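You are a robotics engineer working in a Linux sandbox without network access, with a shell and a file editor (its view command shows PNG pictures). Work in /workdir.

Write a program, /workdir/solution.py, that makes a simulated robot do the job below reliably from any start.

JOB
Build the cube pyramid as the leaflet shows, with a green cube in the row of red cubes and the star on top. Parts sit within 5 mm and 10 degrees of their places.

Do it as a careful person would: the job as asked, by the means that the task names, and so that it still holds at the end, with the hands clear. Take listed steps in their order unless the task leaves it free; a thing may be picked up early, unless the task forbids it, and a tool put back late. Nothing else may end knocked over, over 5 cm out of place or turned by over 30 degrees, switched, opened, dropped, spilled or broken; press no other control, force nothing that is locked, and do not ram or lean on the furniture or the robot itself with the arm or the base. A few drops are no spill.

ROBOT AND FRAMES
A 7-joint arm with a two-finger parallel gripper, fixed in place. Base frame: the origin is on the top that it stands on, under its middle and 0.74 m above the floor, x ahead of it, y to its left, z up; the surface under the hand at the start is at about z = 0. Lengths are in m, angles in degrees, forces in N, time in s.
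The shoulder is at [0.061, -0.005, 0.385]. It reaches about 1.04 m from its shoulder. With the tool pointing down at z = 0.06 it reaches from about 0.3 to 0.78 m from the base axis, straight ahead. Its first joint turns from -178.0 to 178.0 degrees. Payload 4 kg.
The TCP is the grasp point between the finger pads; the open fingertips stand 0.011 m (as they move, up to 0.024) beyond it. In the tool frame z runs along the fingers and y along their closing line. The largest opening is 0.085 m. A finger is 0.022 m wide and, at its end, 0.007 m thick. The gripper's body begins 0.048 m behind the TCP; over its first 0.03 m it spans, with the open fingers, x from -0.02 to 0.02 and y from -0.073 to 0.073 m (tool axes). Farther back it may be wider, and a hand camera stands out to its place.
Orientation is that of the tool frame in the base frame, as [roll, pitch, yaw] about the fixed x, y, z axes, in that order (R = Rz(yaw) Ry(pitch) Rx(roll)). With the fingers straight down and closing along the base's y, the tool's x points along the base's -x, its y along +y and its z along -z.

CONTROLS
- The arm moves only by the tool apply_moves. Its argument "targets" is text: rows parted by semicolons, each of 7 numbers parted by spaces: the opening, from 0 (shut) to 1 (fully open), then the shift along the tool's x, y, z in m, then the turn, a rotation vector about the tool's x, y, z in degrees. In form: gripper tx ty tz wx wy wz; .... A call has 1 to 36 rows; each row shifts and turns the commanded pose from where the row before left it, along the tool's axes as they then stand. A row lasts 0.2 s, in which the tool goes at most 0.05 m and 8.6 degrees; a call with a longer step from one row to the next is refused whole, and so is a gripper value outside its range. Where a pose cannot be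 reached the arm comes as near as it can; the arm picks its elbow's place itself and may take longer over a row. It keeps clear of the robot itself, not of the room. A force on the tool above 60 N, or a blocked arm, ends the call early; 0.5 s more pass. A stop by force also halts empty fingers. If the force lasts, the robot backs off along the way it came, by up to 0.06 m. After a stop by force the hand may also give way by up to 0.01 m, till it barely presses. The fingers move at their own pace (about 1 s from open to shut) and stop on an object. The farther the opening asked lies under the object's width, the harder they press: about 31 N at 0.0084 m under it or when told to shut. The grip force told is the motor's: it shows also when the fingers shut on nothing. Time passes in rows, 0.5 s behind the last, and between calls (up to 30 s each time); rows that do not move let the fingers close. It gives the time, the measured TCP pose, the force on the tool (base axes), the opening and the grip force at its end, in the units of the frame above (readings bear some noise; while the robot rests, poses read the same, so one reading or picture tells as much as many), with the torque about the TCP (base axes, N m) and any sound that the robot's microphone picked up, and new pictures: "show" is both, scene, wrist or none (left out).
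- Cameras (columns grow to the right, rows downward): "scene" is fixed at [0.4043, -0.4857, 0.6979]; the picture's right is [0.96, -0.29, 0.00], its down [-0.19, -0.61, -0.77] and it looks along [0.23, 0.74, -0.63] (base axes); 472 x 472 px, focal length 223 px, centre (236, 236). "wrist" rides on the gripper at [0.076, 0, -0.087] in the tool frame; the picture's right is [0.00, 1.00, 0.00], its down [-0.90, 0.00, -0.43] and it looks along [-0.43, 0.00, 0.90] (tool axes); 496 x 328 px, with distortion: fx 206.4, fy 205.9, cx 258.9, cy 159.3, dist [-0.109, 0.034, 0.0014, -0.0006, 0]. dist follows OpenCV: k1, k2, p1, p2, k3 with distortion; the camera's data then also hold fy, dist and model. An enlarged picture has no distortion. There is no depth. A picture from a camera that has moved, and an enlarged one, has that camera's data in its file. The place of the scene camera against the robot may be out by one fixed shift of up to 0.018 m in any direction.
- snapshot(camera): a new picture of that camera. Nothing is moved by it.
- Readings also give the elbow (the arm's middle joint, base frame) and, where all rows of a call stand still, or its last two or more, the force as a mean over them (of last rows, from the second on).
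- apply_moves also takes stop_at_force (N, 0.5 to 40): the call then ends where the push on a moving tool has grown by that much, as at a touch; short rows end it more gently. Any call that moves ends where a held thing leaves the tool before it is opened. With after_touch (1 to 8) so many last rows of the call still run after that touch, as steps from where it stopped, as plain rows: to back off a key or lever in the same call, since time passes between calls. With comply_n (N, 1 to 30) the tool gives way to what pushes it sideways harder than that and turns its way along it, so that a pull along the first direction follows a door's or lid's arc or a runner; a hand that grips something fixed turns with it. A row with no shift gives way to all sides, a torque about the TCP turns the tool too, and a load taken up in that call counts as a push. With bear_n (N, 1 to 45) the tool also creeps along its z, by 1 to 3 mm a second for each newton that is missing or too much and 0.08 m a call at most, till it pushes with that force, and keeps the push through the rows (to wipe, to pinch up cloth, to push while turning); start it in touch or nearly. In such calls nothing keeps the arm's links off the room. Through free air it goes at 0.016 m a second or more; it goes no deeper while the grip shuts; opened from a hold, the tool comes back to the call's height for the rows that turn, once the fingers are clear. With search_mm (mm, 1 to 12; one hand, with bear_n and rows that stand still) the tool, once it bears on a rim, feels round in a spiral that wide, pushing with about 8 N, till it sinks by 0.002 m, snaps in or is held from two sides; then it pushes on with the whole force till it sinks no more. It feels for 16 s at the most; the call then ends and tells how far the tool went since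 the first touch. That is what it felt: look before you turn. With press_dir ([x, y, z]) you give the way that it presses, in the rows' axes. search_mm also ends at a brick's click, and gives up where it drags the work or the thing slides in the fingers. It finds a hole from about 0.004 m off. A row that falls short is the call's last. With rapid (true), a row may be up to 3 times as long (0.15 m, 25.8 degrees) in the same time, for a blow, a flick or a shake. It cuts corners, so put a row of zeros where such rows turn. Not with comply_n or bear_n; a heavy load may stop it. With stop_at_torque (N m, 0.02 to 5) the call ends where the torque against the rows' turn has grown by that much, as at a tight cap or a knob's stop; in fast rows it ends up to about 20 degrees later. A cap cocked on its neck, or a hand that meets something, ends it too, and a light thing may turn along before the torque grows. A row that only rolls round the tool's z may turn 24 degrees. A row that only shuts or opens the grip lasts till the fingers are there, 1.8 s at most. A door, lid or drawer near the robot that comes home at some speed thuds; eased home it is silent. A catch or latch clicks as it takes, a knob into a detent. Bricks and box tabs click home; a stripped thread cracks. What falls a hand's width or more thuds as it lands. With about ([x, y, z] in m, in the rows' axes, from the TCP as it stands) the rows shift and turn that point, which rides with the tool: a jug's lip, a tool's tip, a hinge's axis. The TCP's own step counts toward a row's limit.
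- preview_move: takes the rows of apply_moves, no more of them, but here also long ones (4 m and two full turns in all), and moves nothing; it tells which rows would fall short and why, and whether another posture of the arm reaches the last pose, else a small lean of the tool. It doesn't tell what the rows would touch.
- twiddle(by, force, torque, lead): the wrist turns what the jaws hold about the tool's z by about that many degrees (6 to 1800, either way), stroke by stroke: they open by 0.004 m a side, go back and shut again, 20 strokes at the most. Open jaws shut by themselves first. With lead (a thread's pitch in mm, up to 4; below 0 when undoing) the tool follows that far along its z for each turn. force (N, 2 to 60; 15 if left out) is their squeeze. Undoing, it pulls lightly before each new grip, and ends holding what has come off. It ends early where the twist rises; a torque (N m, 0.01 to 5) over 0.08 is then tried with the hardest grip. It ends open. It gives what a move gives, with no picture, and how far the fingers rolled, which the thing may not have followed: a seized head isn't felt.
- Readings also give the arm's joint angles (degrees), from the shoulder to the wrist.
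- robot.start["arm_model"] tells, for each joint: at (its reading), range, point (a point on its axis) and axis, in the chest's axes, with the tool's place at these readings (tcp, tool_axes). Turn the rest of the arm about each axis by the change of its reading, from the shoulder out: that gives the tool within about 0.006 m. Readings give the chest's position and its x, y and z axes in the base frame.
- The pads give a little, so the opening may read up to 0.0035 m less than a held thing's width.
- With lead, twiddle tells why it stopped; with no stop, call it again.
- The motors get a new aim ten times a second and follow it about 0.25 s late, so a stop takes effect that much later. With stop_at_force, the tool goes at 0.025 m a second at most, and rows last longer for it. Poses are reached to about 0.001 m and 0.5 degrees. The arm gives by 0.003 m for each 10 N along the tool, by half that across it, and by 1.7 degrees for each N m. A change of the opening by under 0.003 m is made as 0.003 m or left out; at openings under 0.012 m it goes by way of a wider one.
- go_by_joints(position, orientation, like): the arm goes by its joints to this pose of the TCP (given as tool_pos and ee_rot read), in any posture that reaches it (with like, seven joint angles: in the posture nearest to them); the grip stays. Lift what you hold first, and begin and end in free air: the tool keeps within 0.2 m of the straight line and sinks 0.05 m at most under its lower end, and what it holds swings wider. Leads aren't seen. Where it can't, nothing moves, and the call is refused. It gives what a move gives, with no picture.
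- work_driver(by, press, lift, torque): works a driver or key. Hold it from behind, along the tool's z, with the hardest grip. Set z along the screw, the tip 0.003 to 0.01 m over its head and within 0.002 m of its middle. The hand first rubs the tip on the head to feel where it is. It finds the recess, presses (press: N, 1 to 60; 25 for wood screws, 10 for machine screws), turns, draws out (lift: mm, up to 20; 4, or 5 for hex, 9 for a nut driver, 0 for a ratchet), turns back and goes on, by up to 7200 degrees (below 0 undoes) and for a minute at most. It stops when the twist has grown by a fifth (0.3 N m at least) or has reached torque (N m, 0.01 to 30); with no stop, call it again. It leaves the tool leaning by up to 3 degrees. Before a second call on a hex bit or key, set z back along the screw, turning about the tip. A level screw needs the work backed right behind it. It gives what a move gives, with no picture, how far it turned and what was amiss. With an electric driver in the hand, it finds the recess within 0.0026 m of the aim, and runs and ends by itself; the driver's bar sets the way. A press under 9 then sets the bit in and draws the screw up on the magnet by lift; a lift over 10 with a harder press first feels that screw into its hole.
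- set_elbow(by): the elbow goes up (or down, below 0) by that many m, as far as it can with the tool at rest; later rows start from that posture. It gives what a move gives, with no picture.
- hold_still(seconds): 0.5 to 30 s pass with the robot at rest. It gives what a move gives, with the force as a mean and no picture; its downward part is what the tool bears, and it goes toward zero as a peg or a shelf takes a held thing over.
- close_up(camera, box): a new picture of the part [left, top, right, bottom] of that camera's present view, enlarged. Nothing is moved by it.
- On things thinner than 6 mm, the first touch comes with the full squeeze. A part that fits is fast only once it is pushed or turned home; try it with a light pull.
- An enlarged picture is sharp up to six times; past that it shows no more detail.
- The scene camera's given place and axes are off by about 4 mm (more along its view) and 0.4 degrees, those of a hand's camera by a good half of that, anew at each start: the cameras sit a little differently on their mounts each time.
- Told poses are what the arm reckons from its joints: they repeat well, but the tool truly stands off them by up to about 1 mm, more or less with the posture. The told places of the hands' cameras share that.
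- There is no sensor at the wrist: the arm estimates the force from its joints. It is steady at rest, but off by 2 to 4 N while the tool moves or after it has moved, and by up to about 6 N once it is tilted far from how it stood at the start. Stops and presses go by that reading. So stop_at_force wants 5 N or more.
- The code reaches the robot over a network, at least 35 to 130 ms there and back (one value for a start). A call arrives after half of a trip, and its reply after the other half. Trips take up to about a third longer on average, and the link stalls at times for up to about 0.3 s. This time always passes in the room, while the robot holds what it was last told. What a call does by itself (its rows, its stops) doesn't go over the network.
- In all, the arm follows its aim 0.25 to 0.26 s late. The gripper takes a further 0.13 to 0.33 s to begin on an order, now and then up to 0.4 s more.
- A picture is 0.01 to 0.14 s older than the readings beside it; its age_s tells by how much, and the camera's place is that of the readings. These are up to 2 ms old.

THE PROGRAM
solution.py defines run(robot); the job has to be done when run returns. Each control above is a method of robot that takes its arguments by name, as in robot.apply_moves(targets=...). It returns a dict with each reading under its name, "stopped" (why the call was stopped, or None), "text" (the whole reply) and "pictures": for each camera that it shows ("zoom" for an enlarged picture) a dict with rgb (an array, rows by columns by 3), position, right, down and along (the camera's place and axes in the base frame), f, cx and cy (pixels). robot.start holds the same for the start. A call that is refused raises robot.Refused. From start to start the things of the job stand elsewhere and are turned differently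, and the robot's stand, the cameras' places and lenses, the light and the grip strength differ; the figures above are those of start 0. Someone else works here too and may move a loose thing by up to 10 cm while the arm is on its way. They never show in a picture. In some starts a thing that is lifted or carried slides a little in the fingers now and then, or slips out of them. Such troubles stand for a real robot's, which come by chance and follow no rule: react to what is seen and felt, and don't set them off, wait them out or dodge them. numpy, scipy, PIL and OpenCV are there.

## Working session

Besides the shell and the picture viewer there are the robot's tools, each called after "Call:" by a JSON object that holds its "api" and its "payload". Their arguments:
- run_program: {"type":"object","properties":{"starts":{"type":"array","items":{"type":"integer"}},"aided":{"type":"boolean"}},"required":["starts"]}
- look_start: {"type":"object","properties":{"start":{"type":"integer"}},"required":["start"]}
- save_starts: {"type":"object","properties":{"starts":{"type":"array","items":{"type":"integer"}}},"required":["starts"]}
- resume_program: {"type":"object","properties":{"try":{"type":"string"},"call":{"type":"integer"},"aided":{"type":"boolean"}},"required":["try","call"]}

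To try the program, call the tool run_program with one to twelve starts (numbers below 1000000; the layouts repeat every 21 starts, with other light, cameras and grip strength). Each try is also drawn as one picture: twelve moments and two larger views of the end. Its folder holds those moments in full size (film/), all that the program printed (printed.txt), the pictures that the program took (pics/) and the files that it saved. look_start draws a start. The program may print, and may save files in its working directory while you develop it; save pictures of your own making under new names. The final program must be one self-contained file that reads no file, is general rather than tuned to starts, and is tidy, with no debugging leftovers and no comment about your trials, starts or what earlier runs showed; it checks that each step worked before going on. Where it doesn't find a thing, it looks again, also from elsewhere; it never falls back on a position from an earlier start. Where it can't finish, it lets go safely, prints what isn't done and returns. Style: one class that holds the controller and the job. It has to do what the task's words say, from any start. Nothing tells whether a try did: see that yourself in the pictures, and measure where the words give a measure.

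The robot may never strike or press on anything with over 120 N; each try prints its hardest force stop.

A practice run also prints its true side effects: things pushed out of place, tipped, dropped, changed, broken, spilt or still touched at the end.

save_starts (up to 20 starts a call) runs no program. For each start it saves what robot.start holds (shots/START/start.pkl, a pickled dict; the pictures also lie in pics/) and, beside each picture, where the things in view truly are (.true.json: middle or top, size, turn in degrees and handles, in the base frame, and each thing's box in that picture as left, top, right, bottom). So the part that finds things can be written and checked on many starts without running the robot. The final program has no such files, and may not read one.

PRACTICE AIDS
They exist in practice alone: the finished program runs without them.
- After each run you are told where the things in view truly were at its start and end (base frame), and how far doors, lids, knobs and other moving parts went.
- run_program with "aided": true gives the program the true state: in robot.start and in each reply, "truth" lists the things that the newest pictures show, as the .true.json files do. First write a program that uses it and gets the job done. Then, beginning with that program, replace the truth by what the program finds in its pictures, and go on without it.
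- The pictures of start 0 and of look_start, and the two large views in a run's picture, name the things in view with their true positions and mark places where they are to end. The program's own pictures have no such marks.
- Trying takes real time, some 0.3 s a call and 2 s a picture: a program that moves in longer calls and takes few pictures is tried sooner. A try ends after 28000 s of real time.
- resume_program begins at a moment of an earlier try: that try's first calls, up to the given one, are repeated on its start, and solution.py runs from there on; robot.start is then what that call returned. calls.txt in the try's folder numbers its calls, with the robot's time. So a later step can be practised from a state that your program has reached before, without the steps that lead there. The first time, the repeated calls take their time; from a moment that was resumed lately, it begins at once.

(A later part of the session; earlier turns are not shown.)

```bash
cd /workdir/dev; wc -l p1_head.py p2_vision.py p3_arm.py p4_job.py tail.py; cat p1_head.py
```

```text
  429 p1_head.py
  192 p2_vision.py
  161 p3_arm.py
  632 p4_job.py
   83 tail.py
 1497 total
"""Build the leaflet's cube pyramid on its stand and put the star on top.

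Every part is found by its colour, fitted as a 3D model to the edges in the wrist camera's
pictures, gripped where the hand has room, measured again in the fingers and set down against
the stand as the same picture shows it. Poses are 4x4 matrices; lengths are in metres.
"""
import itertools
from types import SimpleNamespace as Record

import cv2
import numpy as np
from scipy.linalg import block_diag
from scipy.ndimage import map_coordinates
from scipy.spatial import ConvexHull
from scipy.spatial.transform import Rotation

RED, GREEN, BLUE, YELLOW, WOOD = 1, 2, 3, 4, 5
COLOUR_NAMES = {RED: "red", GREEN: "green", BLUE: "blue", YELLOW: "yellow"}

# The leaflet's rows, from the bottom up and from left to right as seen from the front.
ROWS = [
    [RED, RED, GREEN, RED, RED],
    [GREEN, YELLOW, GREEN, GREEN],
    [GREEN, GREEN, BLUE],
    [RED, GREEN],
    [GREEN],
]

# Coloured spots of the leaflet's print: colour, way right of its middle, way up from its foot.
LEAFLET_PRINT = [
    (RED, 0.078, 0.201), (RED, 0.021, 0.207), (RED, -0.03, 0.227), (RED, -0.074, 0.232),
    (RED, -0.064, 0.139), (RED, 0.026, 0.044), (RED, 0.175, 0.044), (GREEN, 0.052, 0.044),
    (GREEN, -0.097, 0.048), (GREEN, 0.049, 0.226), (GREEN, 0.05, 0.14), (GREEN, -0.041, 0.138),
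    (GREEN, 0.158, 0.044), (GREEN, 0.163, 0.233), (BLUE, 0.142, 0.045), (BLUE, -0.14, 0.169),
    (YELLOW, 0.101, 0.044), (YELLOW, 0.15, 0.136),
]
LEAFLET_LEAN = np.radians(30)

CUBE = 0.036
CUBE_ROUND = 0.0015
PITCH = 0.0375
TRAY_OUTER = (0.0978, 0.0239)
TRAY_INNER = (0.0929, 0.0189)
TRAY_FLOOR = 0.036
TRAY_RIM = 0.0425
STAR_BASE = 0.0436
STAR_BASE_HEIGHT = 0.012
STAR_SOCKET = 0.008
STAR_HEIGHT = 0.063
STAR_RADIUS = 0.028
STAR_THICKNESS = 0.0124

SHOULDER = np.array([0.06, 0.0, 0.385])
UPPER_ARM, FOREARM, HAND_LENGTH = 0.4208, 0.314, 0.3095
MOST_ROLL = np.radians(140)
FULL_OPENING = 0.0853
GRIP_DEPTH = 0.015
RELEASE = 0.014
LIFT = 0.078
TOUCH_FORCE = 10
MOST_STEPS = 90
MOST_SETBACKS = 8
HELD_BOX = [125, 85, 395, 265]
AHEAD_BOX = [109, 20, 409, 220]

# Where a close fit is tried after a jam: along and across the row, in mm.
NUDGES = [(0, 0), (0.7, 0), (-0.7, 0), (0, 0.6), (0, -0.6), (1.4, 0), (-1.4, 0),
          (0.7, 0.6), (-0.7, -0.6), (0.7, -0.6), (-0.7, 0.6), (0, 1.2), (0, -1.2)]

# How far a pose may be off, along and about its own axes.
FLAT = np.array([0.004, 0.004, 0, 0, 0, 0.1])
FREE = np.array([0.004, 0.004, 0.004, 0.15, 0.15, 0.15])
MOUNT_ERROR = np.array([0.0016, 0.0016, 0.0022, 0.003, 0.003, 0.003])
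READING_ERROR = np.array([0.0001, 0.0001, 0.0006, 0.001, 0.001, 0.0006])
POSTURE_ERROR = np.array([0.0003, 0.0003, 0, 0, 0, 0.001])

X, Y, UP = np.eye(3)


# Geometry

def make_pose(position=(0, 0, 0), rotation=None):
    pose = np.eye(4)
    pose[:3, 3] = position
    if rotation is not None:
        pose[:3, :3] = rotation
    return pose


def turn(axis, angle):
    return cv2.Rodrigues(np.eye(3)["xyz".index(axis)] * float(angle))[0]


def flat_pose(x, y, z, yaw):
    return make_pose((x, y, z), turn("z", yaw))


def twist_pose(twist):
    return make_pose(twist[:3], cv2.Rodrigues(twist[3:])[0])


def tool_pose(position, heading, lean=0.0):
    """The tool with its camera side toward the heading and its fingers leaning that way."""
    return make_pose(position, turn("z", heading) @ np.diag([1.0, -1, -1]) @ turn("y", lean))


def tool_state(pose):
    """A tool pose as x, y, z, heading and lean."""
    return np.array([*pose[:3, 3], np.arctan2(pose[0, 1], -pose[1, 1]),
                     np.arctan2(pose[2, 0], -pose[2, 2])])


def shifted(pose, shift):
    return make_pose(pose[:3, 3] + shift, pose[:3, :3])


def blend(start, end, share):
    """The pose that share of the way from one pose to another."""
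    rotation = Rotation.from_matrix(start[:3, :3].T @ end[:3, :3]).as_rotvec()
    return make_pose(start[:3, 3] + share * (end[:3, 3] - start[:3, 3]),
                     (Rotation.from_matrix(start[:3, :3]) * Rotation.from_rotvec(share * rotation)).as_matrix())


def carry(pose, points):
    return points @ pose[:3, :3].T + pose[:3, 3]


def yaw_of(pose):
    return np.arctan2(pose[1, 0], pose[0, 0])


def bearing_of(point):
    return np.arctan2(point[1] - SHOULDER[1], point[0] - SHOULDER[0])


def wrap(angle, period=2 * np.pi):
    return (angle + period / 2) % period - period / 2


def angle_between(a, b):
    return Rotation.from_matrix(a[:3, :3].T @ b[:3, :3]).magnitude()


def distance(a, b):
    return np.linalg.norm(a[:3, 3] - b[:3, 3])


def convex(points):
    """A convex solid: its corners and the outward planes of its faces."""
    points = np.asarray(points, float)
    return Record(corners=points, planes=np.unique(ConvexHull(points).equations.round(6), axis=0))


def block(xs, ys, zs):
    return convex(list(itertools.product(xs, ys, zs)))


def moved(solids, pose):
    result = []
    for solid in solids:
        normals = solid.planes[:, :3] @ pose[:3, :3].T
        planes = np.c_[normals, solid.planes[:, 3] - normals @ pose[:3, 3]]
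        result.append(Record(corners=carry(pose, solid.corners), planes=planes))
    return result


def packed(solids):
    """The solids as two arrays, each solid filled up to twelve corners and eight planes."""
    corners = np.array([np.resize(solid.corners, (12, 3)) for solid in solids])
    return Record(corners=np.dstack([corners, np.ones(corners.shape[:2])]),
                  planes=np.array([np.resize(solid.planes, (8, 4)) for solid in solids]))


def separation(pack, pose, other):
    """A lower bound of the gap between the pack at the pose and the other; below 0 if they meet."""
    def beyond(planes, corners):
        heights = corners.swapaxes(0, 1).reshape(-1, 4) @ planes.swapaxes(0, 1).reshape(-1, 4).T
        return heights.reshape(12, len(corners), 8, len(planes)).min(0).max(1)

    return np.maximum(beyond(other.planes, pack.corners @ pose.T),
                      beyond(pack.planes @ np.linalg.inv(pose), other.corners).T).min()


def hidden(points, eye, solids, margin=0.0):
    """Which points have one of the solids, grown by the margin, between them and the eye."""
    result = np.zeros(len(points), bool)
    for solid in solids:
        height = points @ solid.planes[:, :3].T + solid.planes[:, 3] - margin
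        rise = (eye - points) @ solid.planes[:, :3].T
        crossing = -height / np.where(np.abs(rise) < 1e-12, 1e-12, rise)
        enter = np.where(rise < -1e-12, crossing, 0).max(1)
        leave = np.where(rise >= -1e-12, crossing, 1).min(1)
        result |= np.maximum(enter, 0) < np.minimum(leave, 1)
    return result


def ring_edges(corners):
    return list(zip(corners, np.roll(corners, -1, axis=0)))


def rectangle(half_x, half_y, z):
    return np.array([(-half_x, -half_y, z), (half_x, -half_y, z),
                     (half_x, half_y, z), (-half_x, half_y, z)])


def prism_edges(bottom, top):
    return ring_edges(bottom) + ring_edges(top) + list(zip(bottom, top))


def make_shape(solids, edges, **details):
    """A model made of convex solids, with points strewn along its edges and through its core."""
    points, tangents = [], []
    for start, end in edges:
        length = np.linalg.norm(end - start)
        for share in np.linspace(0.14, 0.86, max(2, round(length / 0.004))):
            points.append(start + share * (end - start))
            tangents.append((end - start) / length)
    core = [0.375 * (a + b) + 0.25 * solid.corners.mean(0) for solid in solids
            for a, b in itertools.combinations_with_replacement(solid.corners, 2)]
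    return Record(solids=solids, points=np.array(points), tangents=np.array(tangents),
                  core=np.array(core), **details)


def cube_shape():
    half = CUBE / 2
    edges = prism_edges(rectangle(half, half, -half), rectangle(half, half, half))
    return make_shape([block(*[(-half, half)] * 3)], edges, height=CUBE, symmetry=4,
                      rests=[make_pose(half * UP)],
                      holds=[Record(centre=np.zeros(3), axis=Y, width=CUBE)])


def star_shape():
    """The topper about its middle, with the star's faces across y."""
    half, foot = STAR_BASE / 2, -STAR_HEIGHT / 2
    bottom, top = rectangle(half, half, foot), rectangle(half, half, foot + STAR_BASE_HEIGHT)
    hub = np.array([0, 0, STAR_HEIGHT / 2 - STAR_RADIUS])
    angles = np.arange(10) * np.pi / 5
    radii = STAR_RADIUS * np.tile([1.0, 0.45], 5)
    outline = hub + np.c_[np.sin(angles), np.zeros(10), np.cos(angles)] * radii[:, None]
    across = np.array([0, STAR_THICKNESS / 2, 0])
    solids = [convex([*bottom, *top])]
    for tip in range(0, 10, 2):
        kite = np.array([hub, outline[tip - 1], outline[tip], outline[tip + 1]])
        solids.append(convex([*(kite - across), *(kite + across)]))
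    edges = prism_edges(bottom, top) + prism_edges(outline - across, outline + across)
    corners = np.vstack([solid.corners for solid in solids])
    rests = [make_pose(-foot * UP)]
    for lying in (turn("x", np.radians(106.6)), turn("y", np.radians(83))):
        rests.append(make_pose(-(corners @ lying[2]).min() * UP, lying))
    holds = [Record(centre=hub, axis=Y, width=STAR_THICKNESS),
             Record(centre=outline[2] * UP, axis=X, width=2 * outline[2, 0])]
    return make_shape(solids, edges, height=STAR_HEIGHT, symmetry=2, rests=rests, holds=holds)


def stand_shape():
    """The stand on the table: x runs along the row, and the front faces -y."""
    (long, wide), (inner_long, inner_wide) = TRAY_OUTER, TRAY_INNER
    solids = [block((-long, long), (-wide, wide), (0.031, TRAY_RIM)),
              block((-0.072, 0.072), (-0.04, 0.04), (0.0, 0.007)),
              block((-0.032, 0.032), (-0.018, 0.018), (0.007, 0.031))]
    edges = (ring_edges(rectangle(long, wide, TRAY_RIM))
             + ring_edges(rectangle(inner_long, inner_wide, TRAY_RIM)))
    return make_shape(solids, edges)


def finger_reach(opening):
    """How far the fingertips stand beyond the TCP; they swing on links as the hand opens."""
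    link = 0.0572
    return 0.0243 - link + np.sqrt(link ** 2 - (opening / 2 - 0.005) ** 2)


def finger_solids(opening):
    """The fingers, their links and the palm, in the tool frame."""
    gap, tip = opening / 2, finger_reach(opening)
    pad = [(gap, tip), (gap + 0.0075, tip), (gap + 0.0145, tip - 0.006),
           (gap + 0.0145, tip - 0.04), (gap, tip - 0.04)]
    links = [(gap, tip - 0.038), (gap + 0.0145, tip - 0.038), (gap + 0.031, tip - 0.044),
             (0.063 + 0.26 * gap, -0.082), (0.066, -0.095), (0.006, -0.08)]
    solids = [block((-0.02, 0.02), (-0.03, 0.03), (-0.105, -0.048))]
    for side in (-1, 1):
        for outline, half in ((pad, 0.011), (links, 0.02)):
            solids.append(convex([(x, side * y, z) for x in (-half, half) for y, z in outline]))
    return solids


def hand_solids(opening):
    """The fingers with the gripper's body, the wrist and the cameras, in the tool frame."""
    return finger_solids(opening) + [
        block((-0.042, 0.042), (-0.042, 0.042), (-0.26, -0.095)),
        block((-0.05, 0.05), (-0.06, 0.06), (-0.36, -0.26)),
        block((0.03, 0.1), (-0.015, 0.015), (-0.127, -0.08)),
        block((-0.056, -0.03), (-0.021, 0.021), (-0.123, -0.082)),
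        block((0.03, 0.081), (-0.048, 0.048), (-0.17, -0.136))]


CUBE_SHAPE, STAR_SHAPE, STAND_SHAPE = cube_shape(), star_shape(), stand_shape()
ARM_LINKS = [packed([block((0.15, UPPER_ARM + 0.04), (-0.05, 0.05), (-0.045, 0.045))]),
             packed([block((-FOREARM, 0.0), (-0.05, 0.05), (-0.045, 0.045))])]
ROBOT_BODY = [block((-0.11, 0.11), (-0.11, 0.11), (0.0, 0.07)),
              block((-0.115, 0.125), (-0.145, 0.225), (0.065, 0.105)),
              block((0.0, 0.12), (-0.06, 0.06), (0.1, 0.4)),
              block((-0.09, -0.02), (0.13, 0.2), (0.1, 0.8)),
              block((-0.08, 0.04), (0.07, 0.26), (0.78, 0.9))]
TABLE = block((-2, 2), (-2, 2), (-0.1, 0.0))
LEAFLET_CARD = convex([(x, y, z) for x in (-0.215, 0.215)
                       for y, z in ((-0.005, 0.0), (0.148, 0.265), (0.2, 0.0))])
LEAFLET_ROOM = [convex([(x, y, z) for x in (-0.222, 0.222)
                        for y, z in ((-0.018, 0.0), (0.142, 0.277), (0.21, 0.277), (0.21, 0.0))]),
                block((-2, 2), (0.2, 1), (0, 2))]


# Pictures

def white_balanced(rgb):
    """The picture scaled so that the commonest bright tint, the table's, is white."""
    image = rgb.astype(np.float32)
    pixels = image[::4, ::4].reshape(-1, 3) + 1
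    pixels = pixels[pixels.mean(1) >= np.percentile(pixels.mean(1), 45)]
    tints = pixels / pixels.mean(1, keepdims=True)
    near = np.linalg.norm(tints - 1, axis=1) < 0.26
    if near.sum() < 50:
        return image / 200
    for radius in (0.1, 0.05, 0.03):
        offsets = np.linalg.norm(tints - np.median(tints[near], axis=0), axis=1)
        near = offsets <= max(radius, np.percentile(offsets, 1))
    return image / np.median(pixels[near], axis=0)


def colour_labels(image):
    hue, saturation, value = cv2.split(cv2.cvtColor(image, cv2.COLOR_RGB2HSV))
    labels = np.zeros(hue.shape, np.uint8)
    labels[(saturation > 0.22) & ((hue > 320) | (hue < 8))] = RED
    labels[(saturation > 0.22) & (hue > 125) & (hue < 180)] = GREEN
    labels[(saturation > 0.36) & (hue > 200) & (hue < 245)] = BLUE
    labels[(saturation > 0.22) & (hue > 18) & (hue < 42)] = WOOD
    labels[(saturation > np.where(hue > 42, 0.33, 0.55)) & (hue > 39) & (hue < 65)] = YELLOW
    labels[value < 0.16] = 0
    return labels


def camera_pose(picture):
    axes = np.array([picture["right"], picture["down"], picture["along"]]).T
    return make_pose(picture["position"], Rotation.from_matrix(axes).as_matrix())


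def make_view(picture):
    """A picture without distortion, with its colour labels and its camera's pose."""
    image = white_balanced(picture["rgb"])
    centre = np.array([picture["cx"], picture["cy"]]) - 0.5
    valid = np.ones(image.shape[:2], np.uint8)
    if picture.get("dist") is not None:
        lens = np.array([[picture["f"], 0, centre[0]], [0, picture["fy"], centre[1]], [0, 0, 1]])
        border = np.array([image.shape[1], image.shape[0]]) // 20
        centre = centre + border
        ideal = np.array([[picture["f"], 0, centre[0]], [0, picture["f"], centre[1]], [0, 0, 1]])
        size = (int(image.shape[1] + 2 * border[0]), int(image.shape[0] + 2 * border[1]))
        maps = cv2.initUndistortRectifyMap(lens, np.array(picture["dist"], float), None, ideal,
                                           size, cv2.CV_32FC1)
        image = cv2.remap(image, *maps, cv2.INTER_LINEAR, borderMode=cv2.BORDER_REPLICATE)
        valid = cv2.remap(valid, *maps, cv2.INTER_NEAREST)
    image = cv2.GaussianBlur(image, (0, 0), 0.7)
    return Record(image=image, labels=colour_labels(image) * valid, valid=valid > 0,
                  pose=camera_pose(picture), f=picture["f"], centre=centre, hand=[])


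def project(view, points):
    local = (points - view.pose[:3, 3]) @ view.pose[:3, :3]
    return local[..., :2] / np.maximum(local[..., 2:], 1e-3) * view.f + view.centre


def pixel_rays(view, pixels):
    flat = (np.atleast_2d(pixels) - view.centre) / view.f
    return np.c_[flat, np.ones(len(flat))] @ view.pose[:3, :3].T


def on_level(view, pixels, z):
    """Where the pixels' rays meet the level z."""
    rays, eye = pixel_rays(view, pixels), view.pose[:3, 3]
    return eye + rays * ((z - eye[2]) / np.minimum(rays[:, 2], -1e-6))[:, None]


def values_at(array, pixels):
    """The array's values at the pixels, and zero outside it."""
    cols, rows = np.moveaxis(np.round(np.clip(pixels, -1, 1e4)).astype(int), -1, 0)
    inside = (cols >= 0) & (rows >= 0) & (cols < array.shape[1]) & (rows < array.shape[0])
    return np.where(inside, array[rows * inside, cols * inside], array.dtype.type(0))


def silhouette(view, corner_sets):
    mask = np.zeros(view.labels.shape, np.uint8)
    for corners in corner_sets:
        pixels = np.clip(project(view, corners), -2e4, 2e4)
        hull = cv2.convexHull(np.round(pixels * 8).astype(np.int32))
        cv2.fillConvexPoly(mask, hull, 1, shift=3)
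    return mask > 0


def outline_of(view, shape, pose):
    return silhouette(view, [carry(pose, solid.corners) for solid in shape.solids])


def blobs(mask, least):
    """The mask's connected patches of at least that many pixels, the largest first."""
    count, index, stats, _ = cv2.connectedComponentsWithStats(mask.astype(np.uint8), None, 4)
    areas = stats[:, cv2.CC_STAT_AREA]
    return [index == i for i in np.argsort(-areas) if i > 0 and areas[i] >= least]


def middle_of(mask):
    moments = cv2.moments(mask.astype(np.uint8), True)
    return np.array([moments["m10"], moments["m01"]]) / max(moments["m00"], 1)


def match_outline(view, shape, blob, known, rests, yaws):
    """The pose, among turns of the resting poses, whose outline covers the blob best."""
    best = (0.0, None)
    middle = middle_of(blob)
    for rest, yaw in itertools.product(rests, yaws):
        level = max(rest[2, 3], CUBE / 2)
        aim = on_level(view, middle, level)[0]
        pose = flat_pose(aim[0], aim[1], 0, yaw) @ rest
        outline = outline_of(view, shape, pose) & known
        if outline.any():
            pose = shifted(pose, aim - on_level(view, middle_of(outline), level)[0])
            outline = outline_of(view, shape, pose) & known
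            share = np.count_nonzero(outline & blob) / np.count_nonzero(outline | blob)
            if share > best[0]:
                best = (share, pose)
    return best
```

```bash
cd /workdir/dev; cat p2_vision.py p3_arm.py
```

```text
def edge_points(shape, eye):
    """The shape's edge points as seen from an eye in its frame, and how much each tells.

    A cube's edges are rounded: its outline lies where the line of sight grazes the round, and
    where an edge between two faces shows depends on the light.
    """
    if shape is not CUBE_SHAPE:
        return shape.points, np.ones(len(shape.points))
    outward = np.sign(shape.points) * (np.abs(shape.tangents) < 0.5) / np.sqrt(2)
    grazing = np.cross(shape.tangents, shape.points - eye)
    grazing /= np.linalg.norm(grazing, axis=1, keepdims=True)
    agree = (grazing * outward).sum(1, keepdims=True)
    on_outline = agree ** 2 > 0.45
    normals = np.where(on_outline, grazing * np.sign(agree), outward)
    return shape.points + CUBE_ROUND * (normals - np.sqrt(2) * outward), np.where(on_outline[:, 0], 1, 0.1)


def visible_edges(view, shape, pose, blockers):
    """The edge points that the view shows apart from their neighbours, with tangents and weights."""
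    eye = view.pose[:3, 3]
    own, weights = edge_points(shape, carry(np.linalg.inv(pose), eye))
    points = carry(pose, own)
    pixels = project(view, points)
    seen = np.ones(len(points), bool)
    for step in ((4, 4), (-4, 4), (4, -4), (-4, -4)):
        seen &= values_at(view.valid, pixels + step)
    index = np.flatnonzero(seen)
    index = index[~hidden(points[index], eye, moved(shape.solids, pose), -0.0007)]
    index = index[~hidden(points[index], eye, blockers + view.hand, 0.0015)]
    along = project(view, points[index] + shape.tangents[index] @ pose[:3, :3].T * 1e-3) - pixels[index]
    length = np.linalg.norm(along, axis=1, keepdims=True) + 1e-9
    along /= length
    apart = pixels[index][None] - pixels[index][:, None]
    lengthwise = np.abs((apart * along[:, None]).sum(2))
    crosswise = np.abs(apart[..., 0] * along[:, None, 1] - apart[..., 1] * along[:, None, 0])
    depth = np.linalg.norm(points[index] - eye, axis=1)
    crowded = ((crosswise < 3) & (lengthwise < 3 * length + 1) & (np.abs(along @ along.T) > 0.9)
               & (depth[:, None] - depth[None] > 0.008)).any(1)
    index = index[~crowded & (length[:, 0] > 0.3e-3 * view.f / depth)]
    return own[index], shape.tangents[index], weights[index]


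def find_edges(view, points, tangents, reach):
    """The picture's edges within reach pixels across the model's: places, normals, strengths."""
    pixels = project(view, points)
    along = project(view, points + tangents * 1e-3) - pixels
    along /= np.linalg.norm(along, axis=1, keepdims=True) + 1e-9
    normals = np.c_[-along[:, 1], along[:, 0]]
    steps = np.arange(-np.ceil(2 * reach) - 2, np.ceil(2 * reach) + 3) / 2
    grid = (pixels[:, None, None] + steps[:, None, None] * normals[:, None, None]
            + np.array([-1.5, 0, 1.5])[:, None] * along[:, None, None])
    profile = np.stack([map_coordinates(channel, [grid[..., 1], grid[..., 0]], order=1, mode="nearest")
                        for channel in np.moveaxis(view.image, 2, 0)], -1).mean(2)
    slope = np.linalg.norm(profile[:, 2:] - profile[:, :-2], axis=2)
    before, at, after = slope[:, :-2], slope[:, 1:-1], slope[:, 2:]
    peaks = np.where((at >= before) & (at >= after), at, 0)
    best = (peaks / (1 + (steps[2:-2] / reach) ** 2)).argmax(1)
    pick = (np.arange(len(points)), best)
    bend = np.minimum(before[pick] - 2 * at[pick] + after[pick], -1e-6)
    offsets = steps[2:-2][best] + np.clip(0.25 * (before[pick] - after[pick]) / bend, -0.5, 0.5)
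    return pixels + offsets[:, None] * normals, normals, peaks[pick]


def fit_edges(view, shape, pose, spread, reach, blockers):
    """Fit the shape to the view's edges, from a pose that is good to reach metres.

    The spread tells how far the pose may give along and about its own axes. The result holds
    the pose, the share of the visible edge that was found, and the edge places themselves.
    """
    scale = view.f / distance(view.pose, pose)
    finest = max(1.5, 0.0006 * scale)
    spread, twist, start = np.array(spread), np.zeros(6), pose
    for window in np.geomspace(max(reach * scale, finest), finest, 4):
        points, tangents, weights = visible_edges(view, shape, pose, blockers)
        if len(points) < 8:
            return Record(pose=start, share=0.0, count=0)
        places, normals, strength = find_edges(view, carry(pose, points), tangents @ pose[:3, :3].T, window)
        trust = np.clip((strength - 0.015) / 0.04, 0, 1)
        for _ in range(4):
            world = carry(pose, points)
            local = (world - view.pose[:3, 3]) @ view.pose[:3, :3]
            miss = ((project(view, world) - places) * normals).sum(1)
            slope = np.c_[normals, -(normals * local[:, :2]).sum(1) / local[:, 2]] * view.f / local[:, 2:]
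            slope = slope @ view.pose[:3, :3].T @ start[:3, :3]
            arms = (world - pose[:3, 3]) @ start[:3, :3]
            jacobian = np.c_[slope, np.cross(arms, slope)] * spread
            weight = weights * trust / (1 + (miss / (0.35 * window)) ** 2)
            twist -= np.linalg.solve(jacobian.T @ (jacobian * weight[:, None]) + np.eye(6),
                                     jacobian.T @ (weight * miss) + twist)
            pose = start @ twist_pose(twist * spread)
    found = (np.abs(miss) < 0.6 * finest) & (trust > 0.3)
    return Record(pose=pose, share=np.average(found, weights=weights), count=int(found.sum()),
                  points=points[found], places=places[found], normals=normals[found], weights=weights[found])


def best_fit(view, shape, poses, spread, reach, blockers):
    """The best of the fits from several poses, or the first one that leaves no doubt."""
    fits = []
    for pose in poses:
        fits.append(fit_edges(view, shape, pose, spread, reach, blockers))
        if fits[-1].share > 0.85:
            break
    return max(fits, key=lambda fit: fit.share)


def open_area(view, blockers):
    """The pixels that neither the hand nor any of the blockers covers."""
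    eye, along = view.pose[:3, 3], view.pose[:3, 2]
    ahead = [solid.corners for solid in blockers + view.hand if ((solid.corners - eye) @ along).max() > 0.02]
    covered = cv2.dilate(silhouette(view, ahead).astype(np.uint8), np.ones((5, 5), np.uint8))
    return view.valid & (covered == 0)


def colour_cover(view, shape, pose, colour, blockers):
    """How much of the shape is in sight, and how much of that has the colour."""
    points = carry(pose, shape.core)
    pixels = project(view, points)
    seen = values_at(view.valid, pixels) & ~hidden(points, view.pose[:3, 3], blockers + view.hand, 0.002)
    return seen.mean(), np.count_nonzero(values_at(view.labels, pixels[seen]) == colour) / max(seen.sum(), 1)


def split_in_two(mask):
    """A mask's halves along its longest axis."""
    rows, cols = np.nonzero(mask)
    offsets = np.c_[cols, rows] - middle_of(mask)
    first = offsets @ np.linalg.eigh(offsets.T @ offsets)[1][:, 1] > 0
    half = np.zeros_like(mask)
    half[rows[first], cols[first]] = True
    return half, mask & ~half


def fit_leaflet(views, stand):
    """The foot of the leaflet that stands beside the stand, and the share of its print seen."""
    colours, xs, ups = np.array(LEAFLET_PRINT).T
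    marks = np.c_[xs, ups * np.sin(LEAFLET_LEAN), ups * np.cos(LEAFLET_LEAN)]
    misses = [{colour: cv2.distanceTransform((view.labels != colour).astype(np.uint8), cv2.DIST_L2, 3)
               for colour in COLOUR_NAMES} for view in views]

    def scores(feet):
        cos, sin = np.cos(feet[:, 2:]), np.sin(feet[:, 2:])
        points = np.stack([feet[:, :1] + cos * marks[:, 0] - sin * marks[:, 1],
                           feet[:, 1:2] + sin * marks[:, 0] + cos * marks[:, 1],
                           0 * cos + marks[:, 2]], -1)
        hits = []
        for view, miss in zip(views, misses):
            pixels = project(view, points)
            hits.append([values_at(view.valid, pixels[:, i])
                         / (1 + (values_at(miss[colour], pixels[:, i]) / 3) ** 2)
                         for i, colour in enumerate(colours)])
        return np.mean(hits, axis=(0, 1)), np.max(hits, axis=0).mean(0)

    feet = np.array([(*carry(stand, np.array([x, side * y, 0]))[:2], yaw_of(stand) + (side < 0) * np.pi + yaw)
                     for side in (1, -1) for x in np.arange(-0.2, 0.201, 0.01)
                     for y in np.arange(0.1, 0.401, 0.01) for yaw in np.arange(-0.3, 0.31, 0.06)])
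    best = feet[scores(feet)[0].argmax()]
    feet = best + np.array(list(itertools.product(np.linspace(-1, 1, 11), repeat=3))) * (0.012, 0.012, 0.06)
    score, seen = scores(feet)
    x, y, yaw = feet[score >= 0.99 * score.max()].mean(0)
    return flat_pose(x, y, 0, yaw), seen[score.argmax()]


def spot_stand(view):
    """How well the most stand-like wooden patch within reach matches, and the stand's pose."""
    known = open_area(view, []) & ~np.isin(view.labels, list(COLOUR_NAMES))
    matches = [(0.0, None)]
    for blob in blobs((view.labels == WOOD) & known, 60)[:8]:
        if 0.2 < np.linalg.norm((on_level(view, middle_of(blob), 0.03)[0] - SHOULDER)[:2]) < 0.8:
            matches.append(match_outline(view, STAND_SHAPE, blob, known, [np.eye(4)],
                                         np.radians(np.arange(0, 180, 3))))
    return max(matches, key=lambda match: match[0])


def fit_stand(view, stand):
    """Fit the tray's rim, whose two edges lie so close together that it takes several tries."""
    starts = [stand @ flat_pose(x, y, 0, 0) for y in (0, 0.003, -0.003, 0.006, -0.006) for x in (0, 0.004, -0.004)]
    return best_fit(view, STAND_SHAPE, starts, (0.003, 0.003, 0.002, 0.002, 0.002, 0.03), 0.003, [])


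def edge_misses(view, fit, pose):
    """How far a fit's points, put at the pose, lie from the edges found, in standard errors."""
    pixels = ((project(view, carry(pose, fit.points)) - fit.places) * fit.normals).sum(1)
    return pixels * np.sqrt(fit.weights) * distance(view.pose, pose) / view.f / 0.0006


def kalman_step(misses, covariance):
    """The likeliest values that bring misses(values) to zero, and their new covariance."""
    zero = np.zeros(len(covariance))
    slope = np.array([misses(zero + 1e-5 * step) - misses(zero) for step in np.eye(len(zero))]).T / 1e-5
    gain = np.linalg.solve(slope @ covariance @ slope.T + np.eye(len(slope)), slope @ covariance).T
    return -gain @ misses(zero), covariance - gain @ slope @ covariance


# Arm and plans

def pose_from(reply):
    return make_pose(reply["tool_pos"], Rotation.from_euler("xyz", reply["ee_rot"], True).as_matrix())


def link_poses(tool):
    """The upper arm and the forearm, elbow up, for a tool pose; None if it is out of reach."""
    wrist = tool[:3, 3] - HAND_LENGTH * tool[:3, 2]
    span = np.linalg.norm(wrist - SHOULDER)
    if not 0.255 < span < 0.727:
        return None
    rise = np.arcsin((wrist - SHOULDER)[2] / span)
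    upper = rise + np.arccos((UPPER_ARM ** 2 + span ** 2 - FOREARM ** 2) / (2 * UPPER_ARM * span))
    lower = rise - np.arccos((FOREARM ** 2 + span ** 2 - UPPER_ARM ** 2) / (2 * FOREARM * span))
    swing = turn("z", bearing_of(wrist))
    links = make_pose(SHOULDER, swing @ turn("y", -upper)), make_pose(wrist, swing @ turn("y", -lower))
    return links if links[1][:3, 0] @ tool[:3, 2] > np.cos(np.radians(110)) else None


def wrist_roll(tool):
    """How far the tool's heading is turned from the way that the arm points."""
    return wrap(tool_state(tool)[3] - bearing_of(tool[:3, 3] - HAND_LENGTH * tool[:3, 2]))


def clearance(tool, hand, room):
    """How far the hand and the arm stay from the room at a tool pose; -1 if it is out of reach."""
    links = link_poses(tool)
    if links is None:
        return -1.0
    return min(separation(pack, pose, room) for pack, pose in zip([hand, *ARM_LINKS], [tool, *links]))


def backed_off(tool, rise=LIFT):
    """The tool drawn back and up by that height, halfway between its axis and the vertical."""
    way = UP - tool[:3, 2]
    return shifted(tool, way * rise / way[2])


def has_room(tool, opening, room):
    """Whether the open hand can go in to the tool pose and out again."""
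    hand = packed(hand_solids(opening))
    return all(clearance(backed_off(tool, rise), hand, room) > 0.002 + 0.05 * rise
               for rise in np.linspace(0, LIFT, 5))


def steps_between(start, end, stride, swing):
    """Poses from one tool pose to another, at most a stride and a swing apart."""
    count = int(max(distance(start, end) / stride, angle_between(start, end) / swing)) + 1
    return [blend(start, end, share) for share in np.arange(1, count + 1) / count]


def poses_along(states, stride, swing):
    """Tool poses along a line of tool states, with a pause at each corner."""
    poses = []
    for start, end in itertools.pairwise(states):
        change = end - start
        count = np.ceil(max(np.linalg.norm(change[:3]) / stride, np.linalg.norm(change[3:]) / swing))
        for share in np.r_[0, np.arange(1, count + 1) / count] if count else []:
            state = start + share * change
            poses.append(tool_pose(state[:3], *state[3:]))
    return poses


def routes(start, end):
    """Lines of tool states from one state to another, the lower and straighter ones first."""
    for radius, share in [(None, 0.5), *itertools.product((0.45, 0.33, 0.6), (0.5, 0, 1))]:
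        for height in (0.0, 0.16, 0.22, 0.3, 0.38):
            first, last = start.copy(), end.copy()
            first[2], last[2] = max(start[2], height), max(end[2], height)
            middle = []
            if radius:
                bearing = (bearing_of(start) + bearing_of(end)) / 2
                middle = [np.r_[(SHOULDER + radius * turn("z", bearing) @ X)[:2], max(first[2], last[2]),
                                (start + share * (end - start))[3:]]]
            yield [start, first, *middle, last, end]


def row_text(poses, opening):
    """The rows that lead through the poses, in the form that apply_moves takes."""
    rows = []
    for start, end in itertools.pairwise(poses):
        step = np.linalg.inv(start) @ end
        numbers = [opening / FULL_OPENING, *step[:3, 3], *Rotation.from_matrix(step[:3, :3]).as_rotvec(True)]
        rows.append(" ".join(f"{number:.6f}" for number in numbers))
    return "; ".join(rows)


def righted(shape, pose):
    """The same pose, but for a cube with its axes renamed so that z points most nearly up."""
    if shape is not CUBE_SHAPE:
        return pose
    top = np.abs(pose[2, :3]).argmax()
    x, z = pose[:3, (top + 1) % 3], pose[:3, top] * np.sign(pose[2, top])
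    return make_pose(pose[:3, 3], np.c_[x, np.cross(z, x), z])


def alike_poses(shape, pose):
    return [pose @ flat_pose(0, 0, 0, 2 * np.pi * i / shape.symmetry) for i in range(shape.symmetry)]


def grasp_choices(part, plain):
    """The ways to grip a part, the upright, square and roomy ones first; or only plain ones."""
    leans = np.radians(range(-20, 21, 5) if plain else range(-55, 80, 5))
    skews = np.radians([0] if plain else range(-24, 25, 8))
    choices = []
    for rank, hold in enumerate(part.shape.holds[:1] if plain else part.shape.holds):
        for pose in alike_poses(part.shape, part.pose):
            axis = pose[:3, :3] @ hold.axis
            heading = np.arctan2(axis[1], axis[0]) - np.pi / 2
            cost = rank + 0.05 * wrap(heading - bearing_of(pose[:3, 3])) ** 2
            if abs(axis[2]) < 0.5:
                choices += [(cost + abs(lean) + 4 * abs(skew) + tight, pose, hold, heading, lean, skew, slack)
                            for lean in leans for skew in skews for slack, tight in ((0.02, 0), (0.01, 0.2))]
    for _, pose, hold, heading, lean, skew, slack in sorted(choices, key=lambda choice: choice[0]):
        tool = tool_pose(carry(pose, hold.centre) + 0.006 * abs(np.sin(lean)) * UP, heading + skew, lean)
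        tool = shifted(tool, -GRIP_DEPTH * tool[:3, 2])
        if abs(wrist_roll(tool)) < MOST_ROLL and link_poses(tool):
            yield Record(tool=tool, part_pose=pose, hold=hold,
                         opening=min(hold.width + 0.03 * abs(skew) + slack, FULL_OPENING))


def grip_of(grasp):
    """The part's pose in the tool frame once the closing fingers have squared it."""
    grip = np.linalg.inv(grasp.tool) @ grasp.part_pose
    grip[:3, :3] = Rotation.align_vectors(-Y, grip[:3, :3] @ grasp.hold.axis)[0].as_matrix() @ grip[:3, :3]
    grip[1, 3] = 0
    return grip


def pyramid_slots():
    """The places of the parts in the stand's frame, in the leaflet's order.

    The lip is how deep a part has to go into a close fit: the tray, or the star's own socket.
    """
    slots, below = [], []
    for level, colours in enumerate(ROWS):
        height = TRAY_FLOOR + (level + 0.5) * CUBE
        below = [Record(name=f"{COLOUR_NAMES[colour]} cube {i + 1} of row {level + 1}", colour=colour,
                        shape=CUBE_SHAPE, rests_on=below[i:i + 2], part=None,
                        lip=0.0 if level else TRAY_RIM - TRAY_FLOOR,
                        pose=flat_pose((i - (len(colours) - 1) / 2) * PITCH, 0, height, 0))
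                 for i, colour in enumerate(colours)]
        slots += below if level else [below[i] for i in (0, 1, 4, 3, 2)]
    seat = shifted(below[0].pose, (CUBE / 2 - STAR_SOCKET + STAR_HEIGHT / 2) * UP)
    return slots + [Record(name="star", colour=YELLOW, shape=STAR_SHAPE, rests_on=below, part=None,
                           lip=STAR_SOCKET, pose=seat)]


def suits(part, slot):
    return part.colour == slot.colour and part.shape is slot.shape


def solids_of(parts):
    return [solid for part in parts for solid in moved(part.shape.solids, part.pose)]


def without(parts, *left_out):
    return [part for part in parts if all(part is not other for other in left_out)]
```

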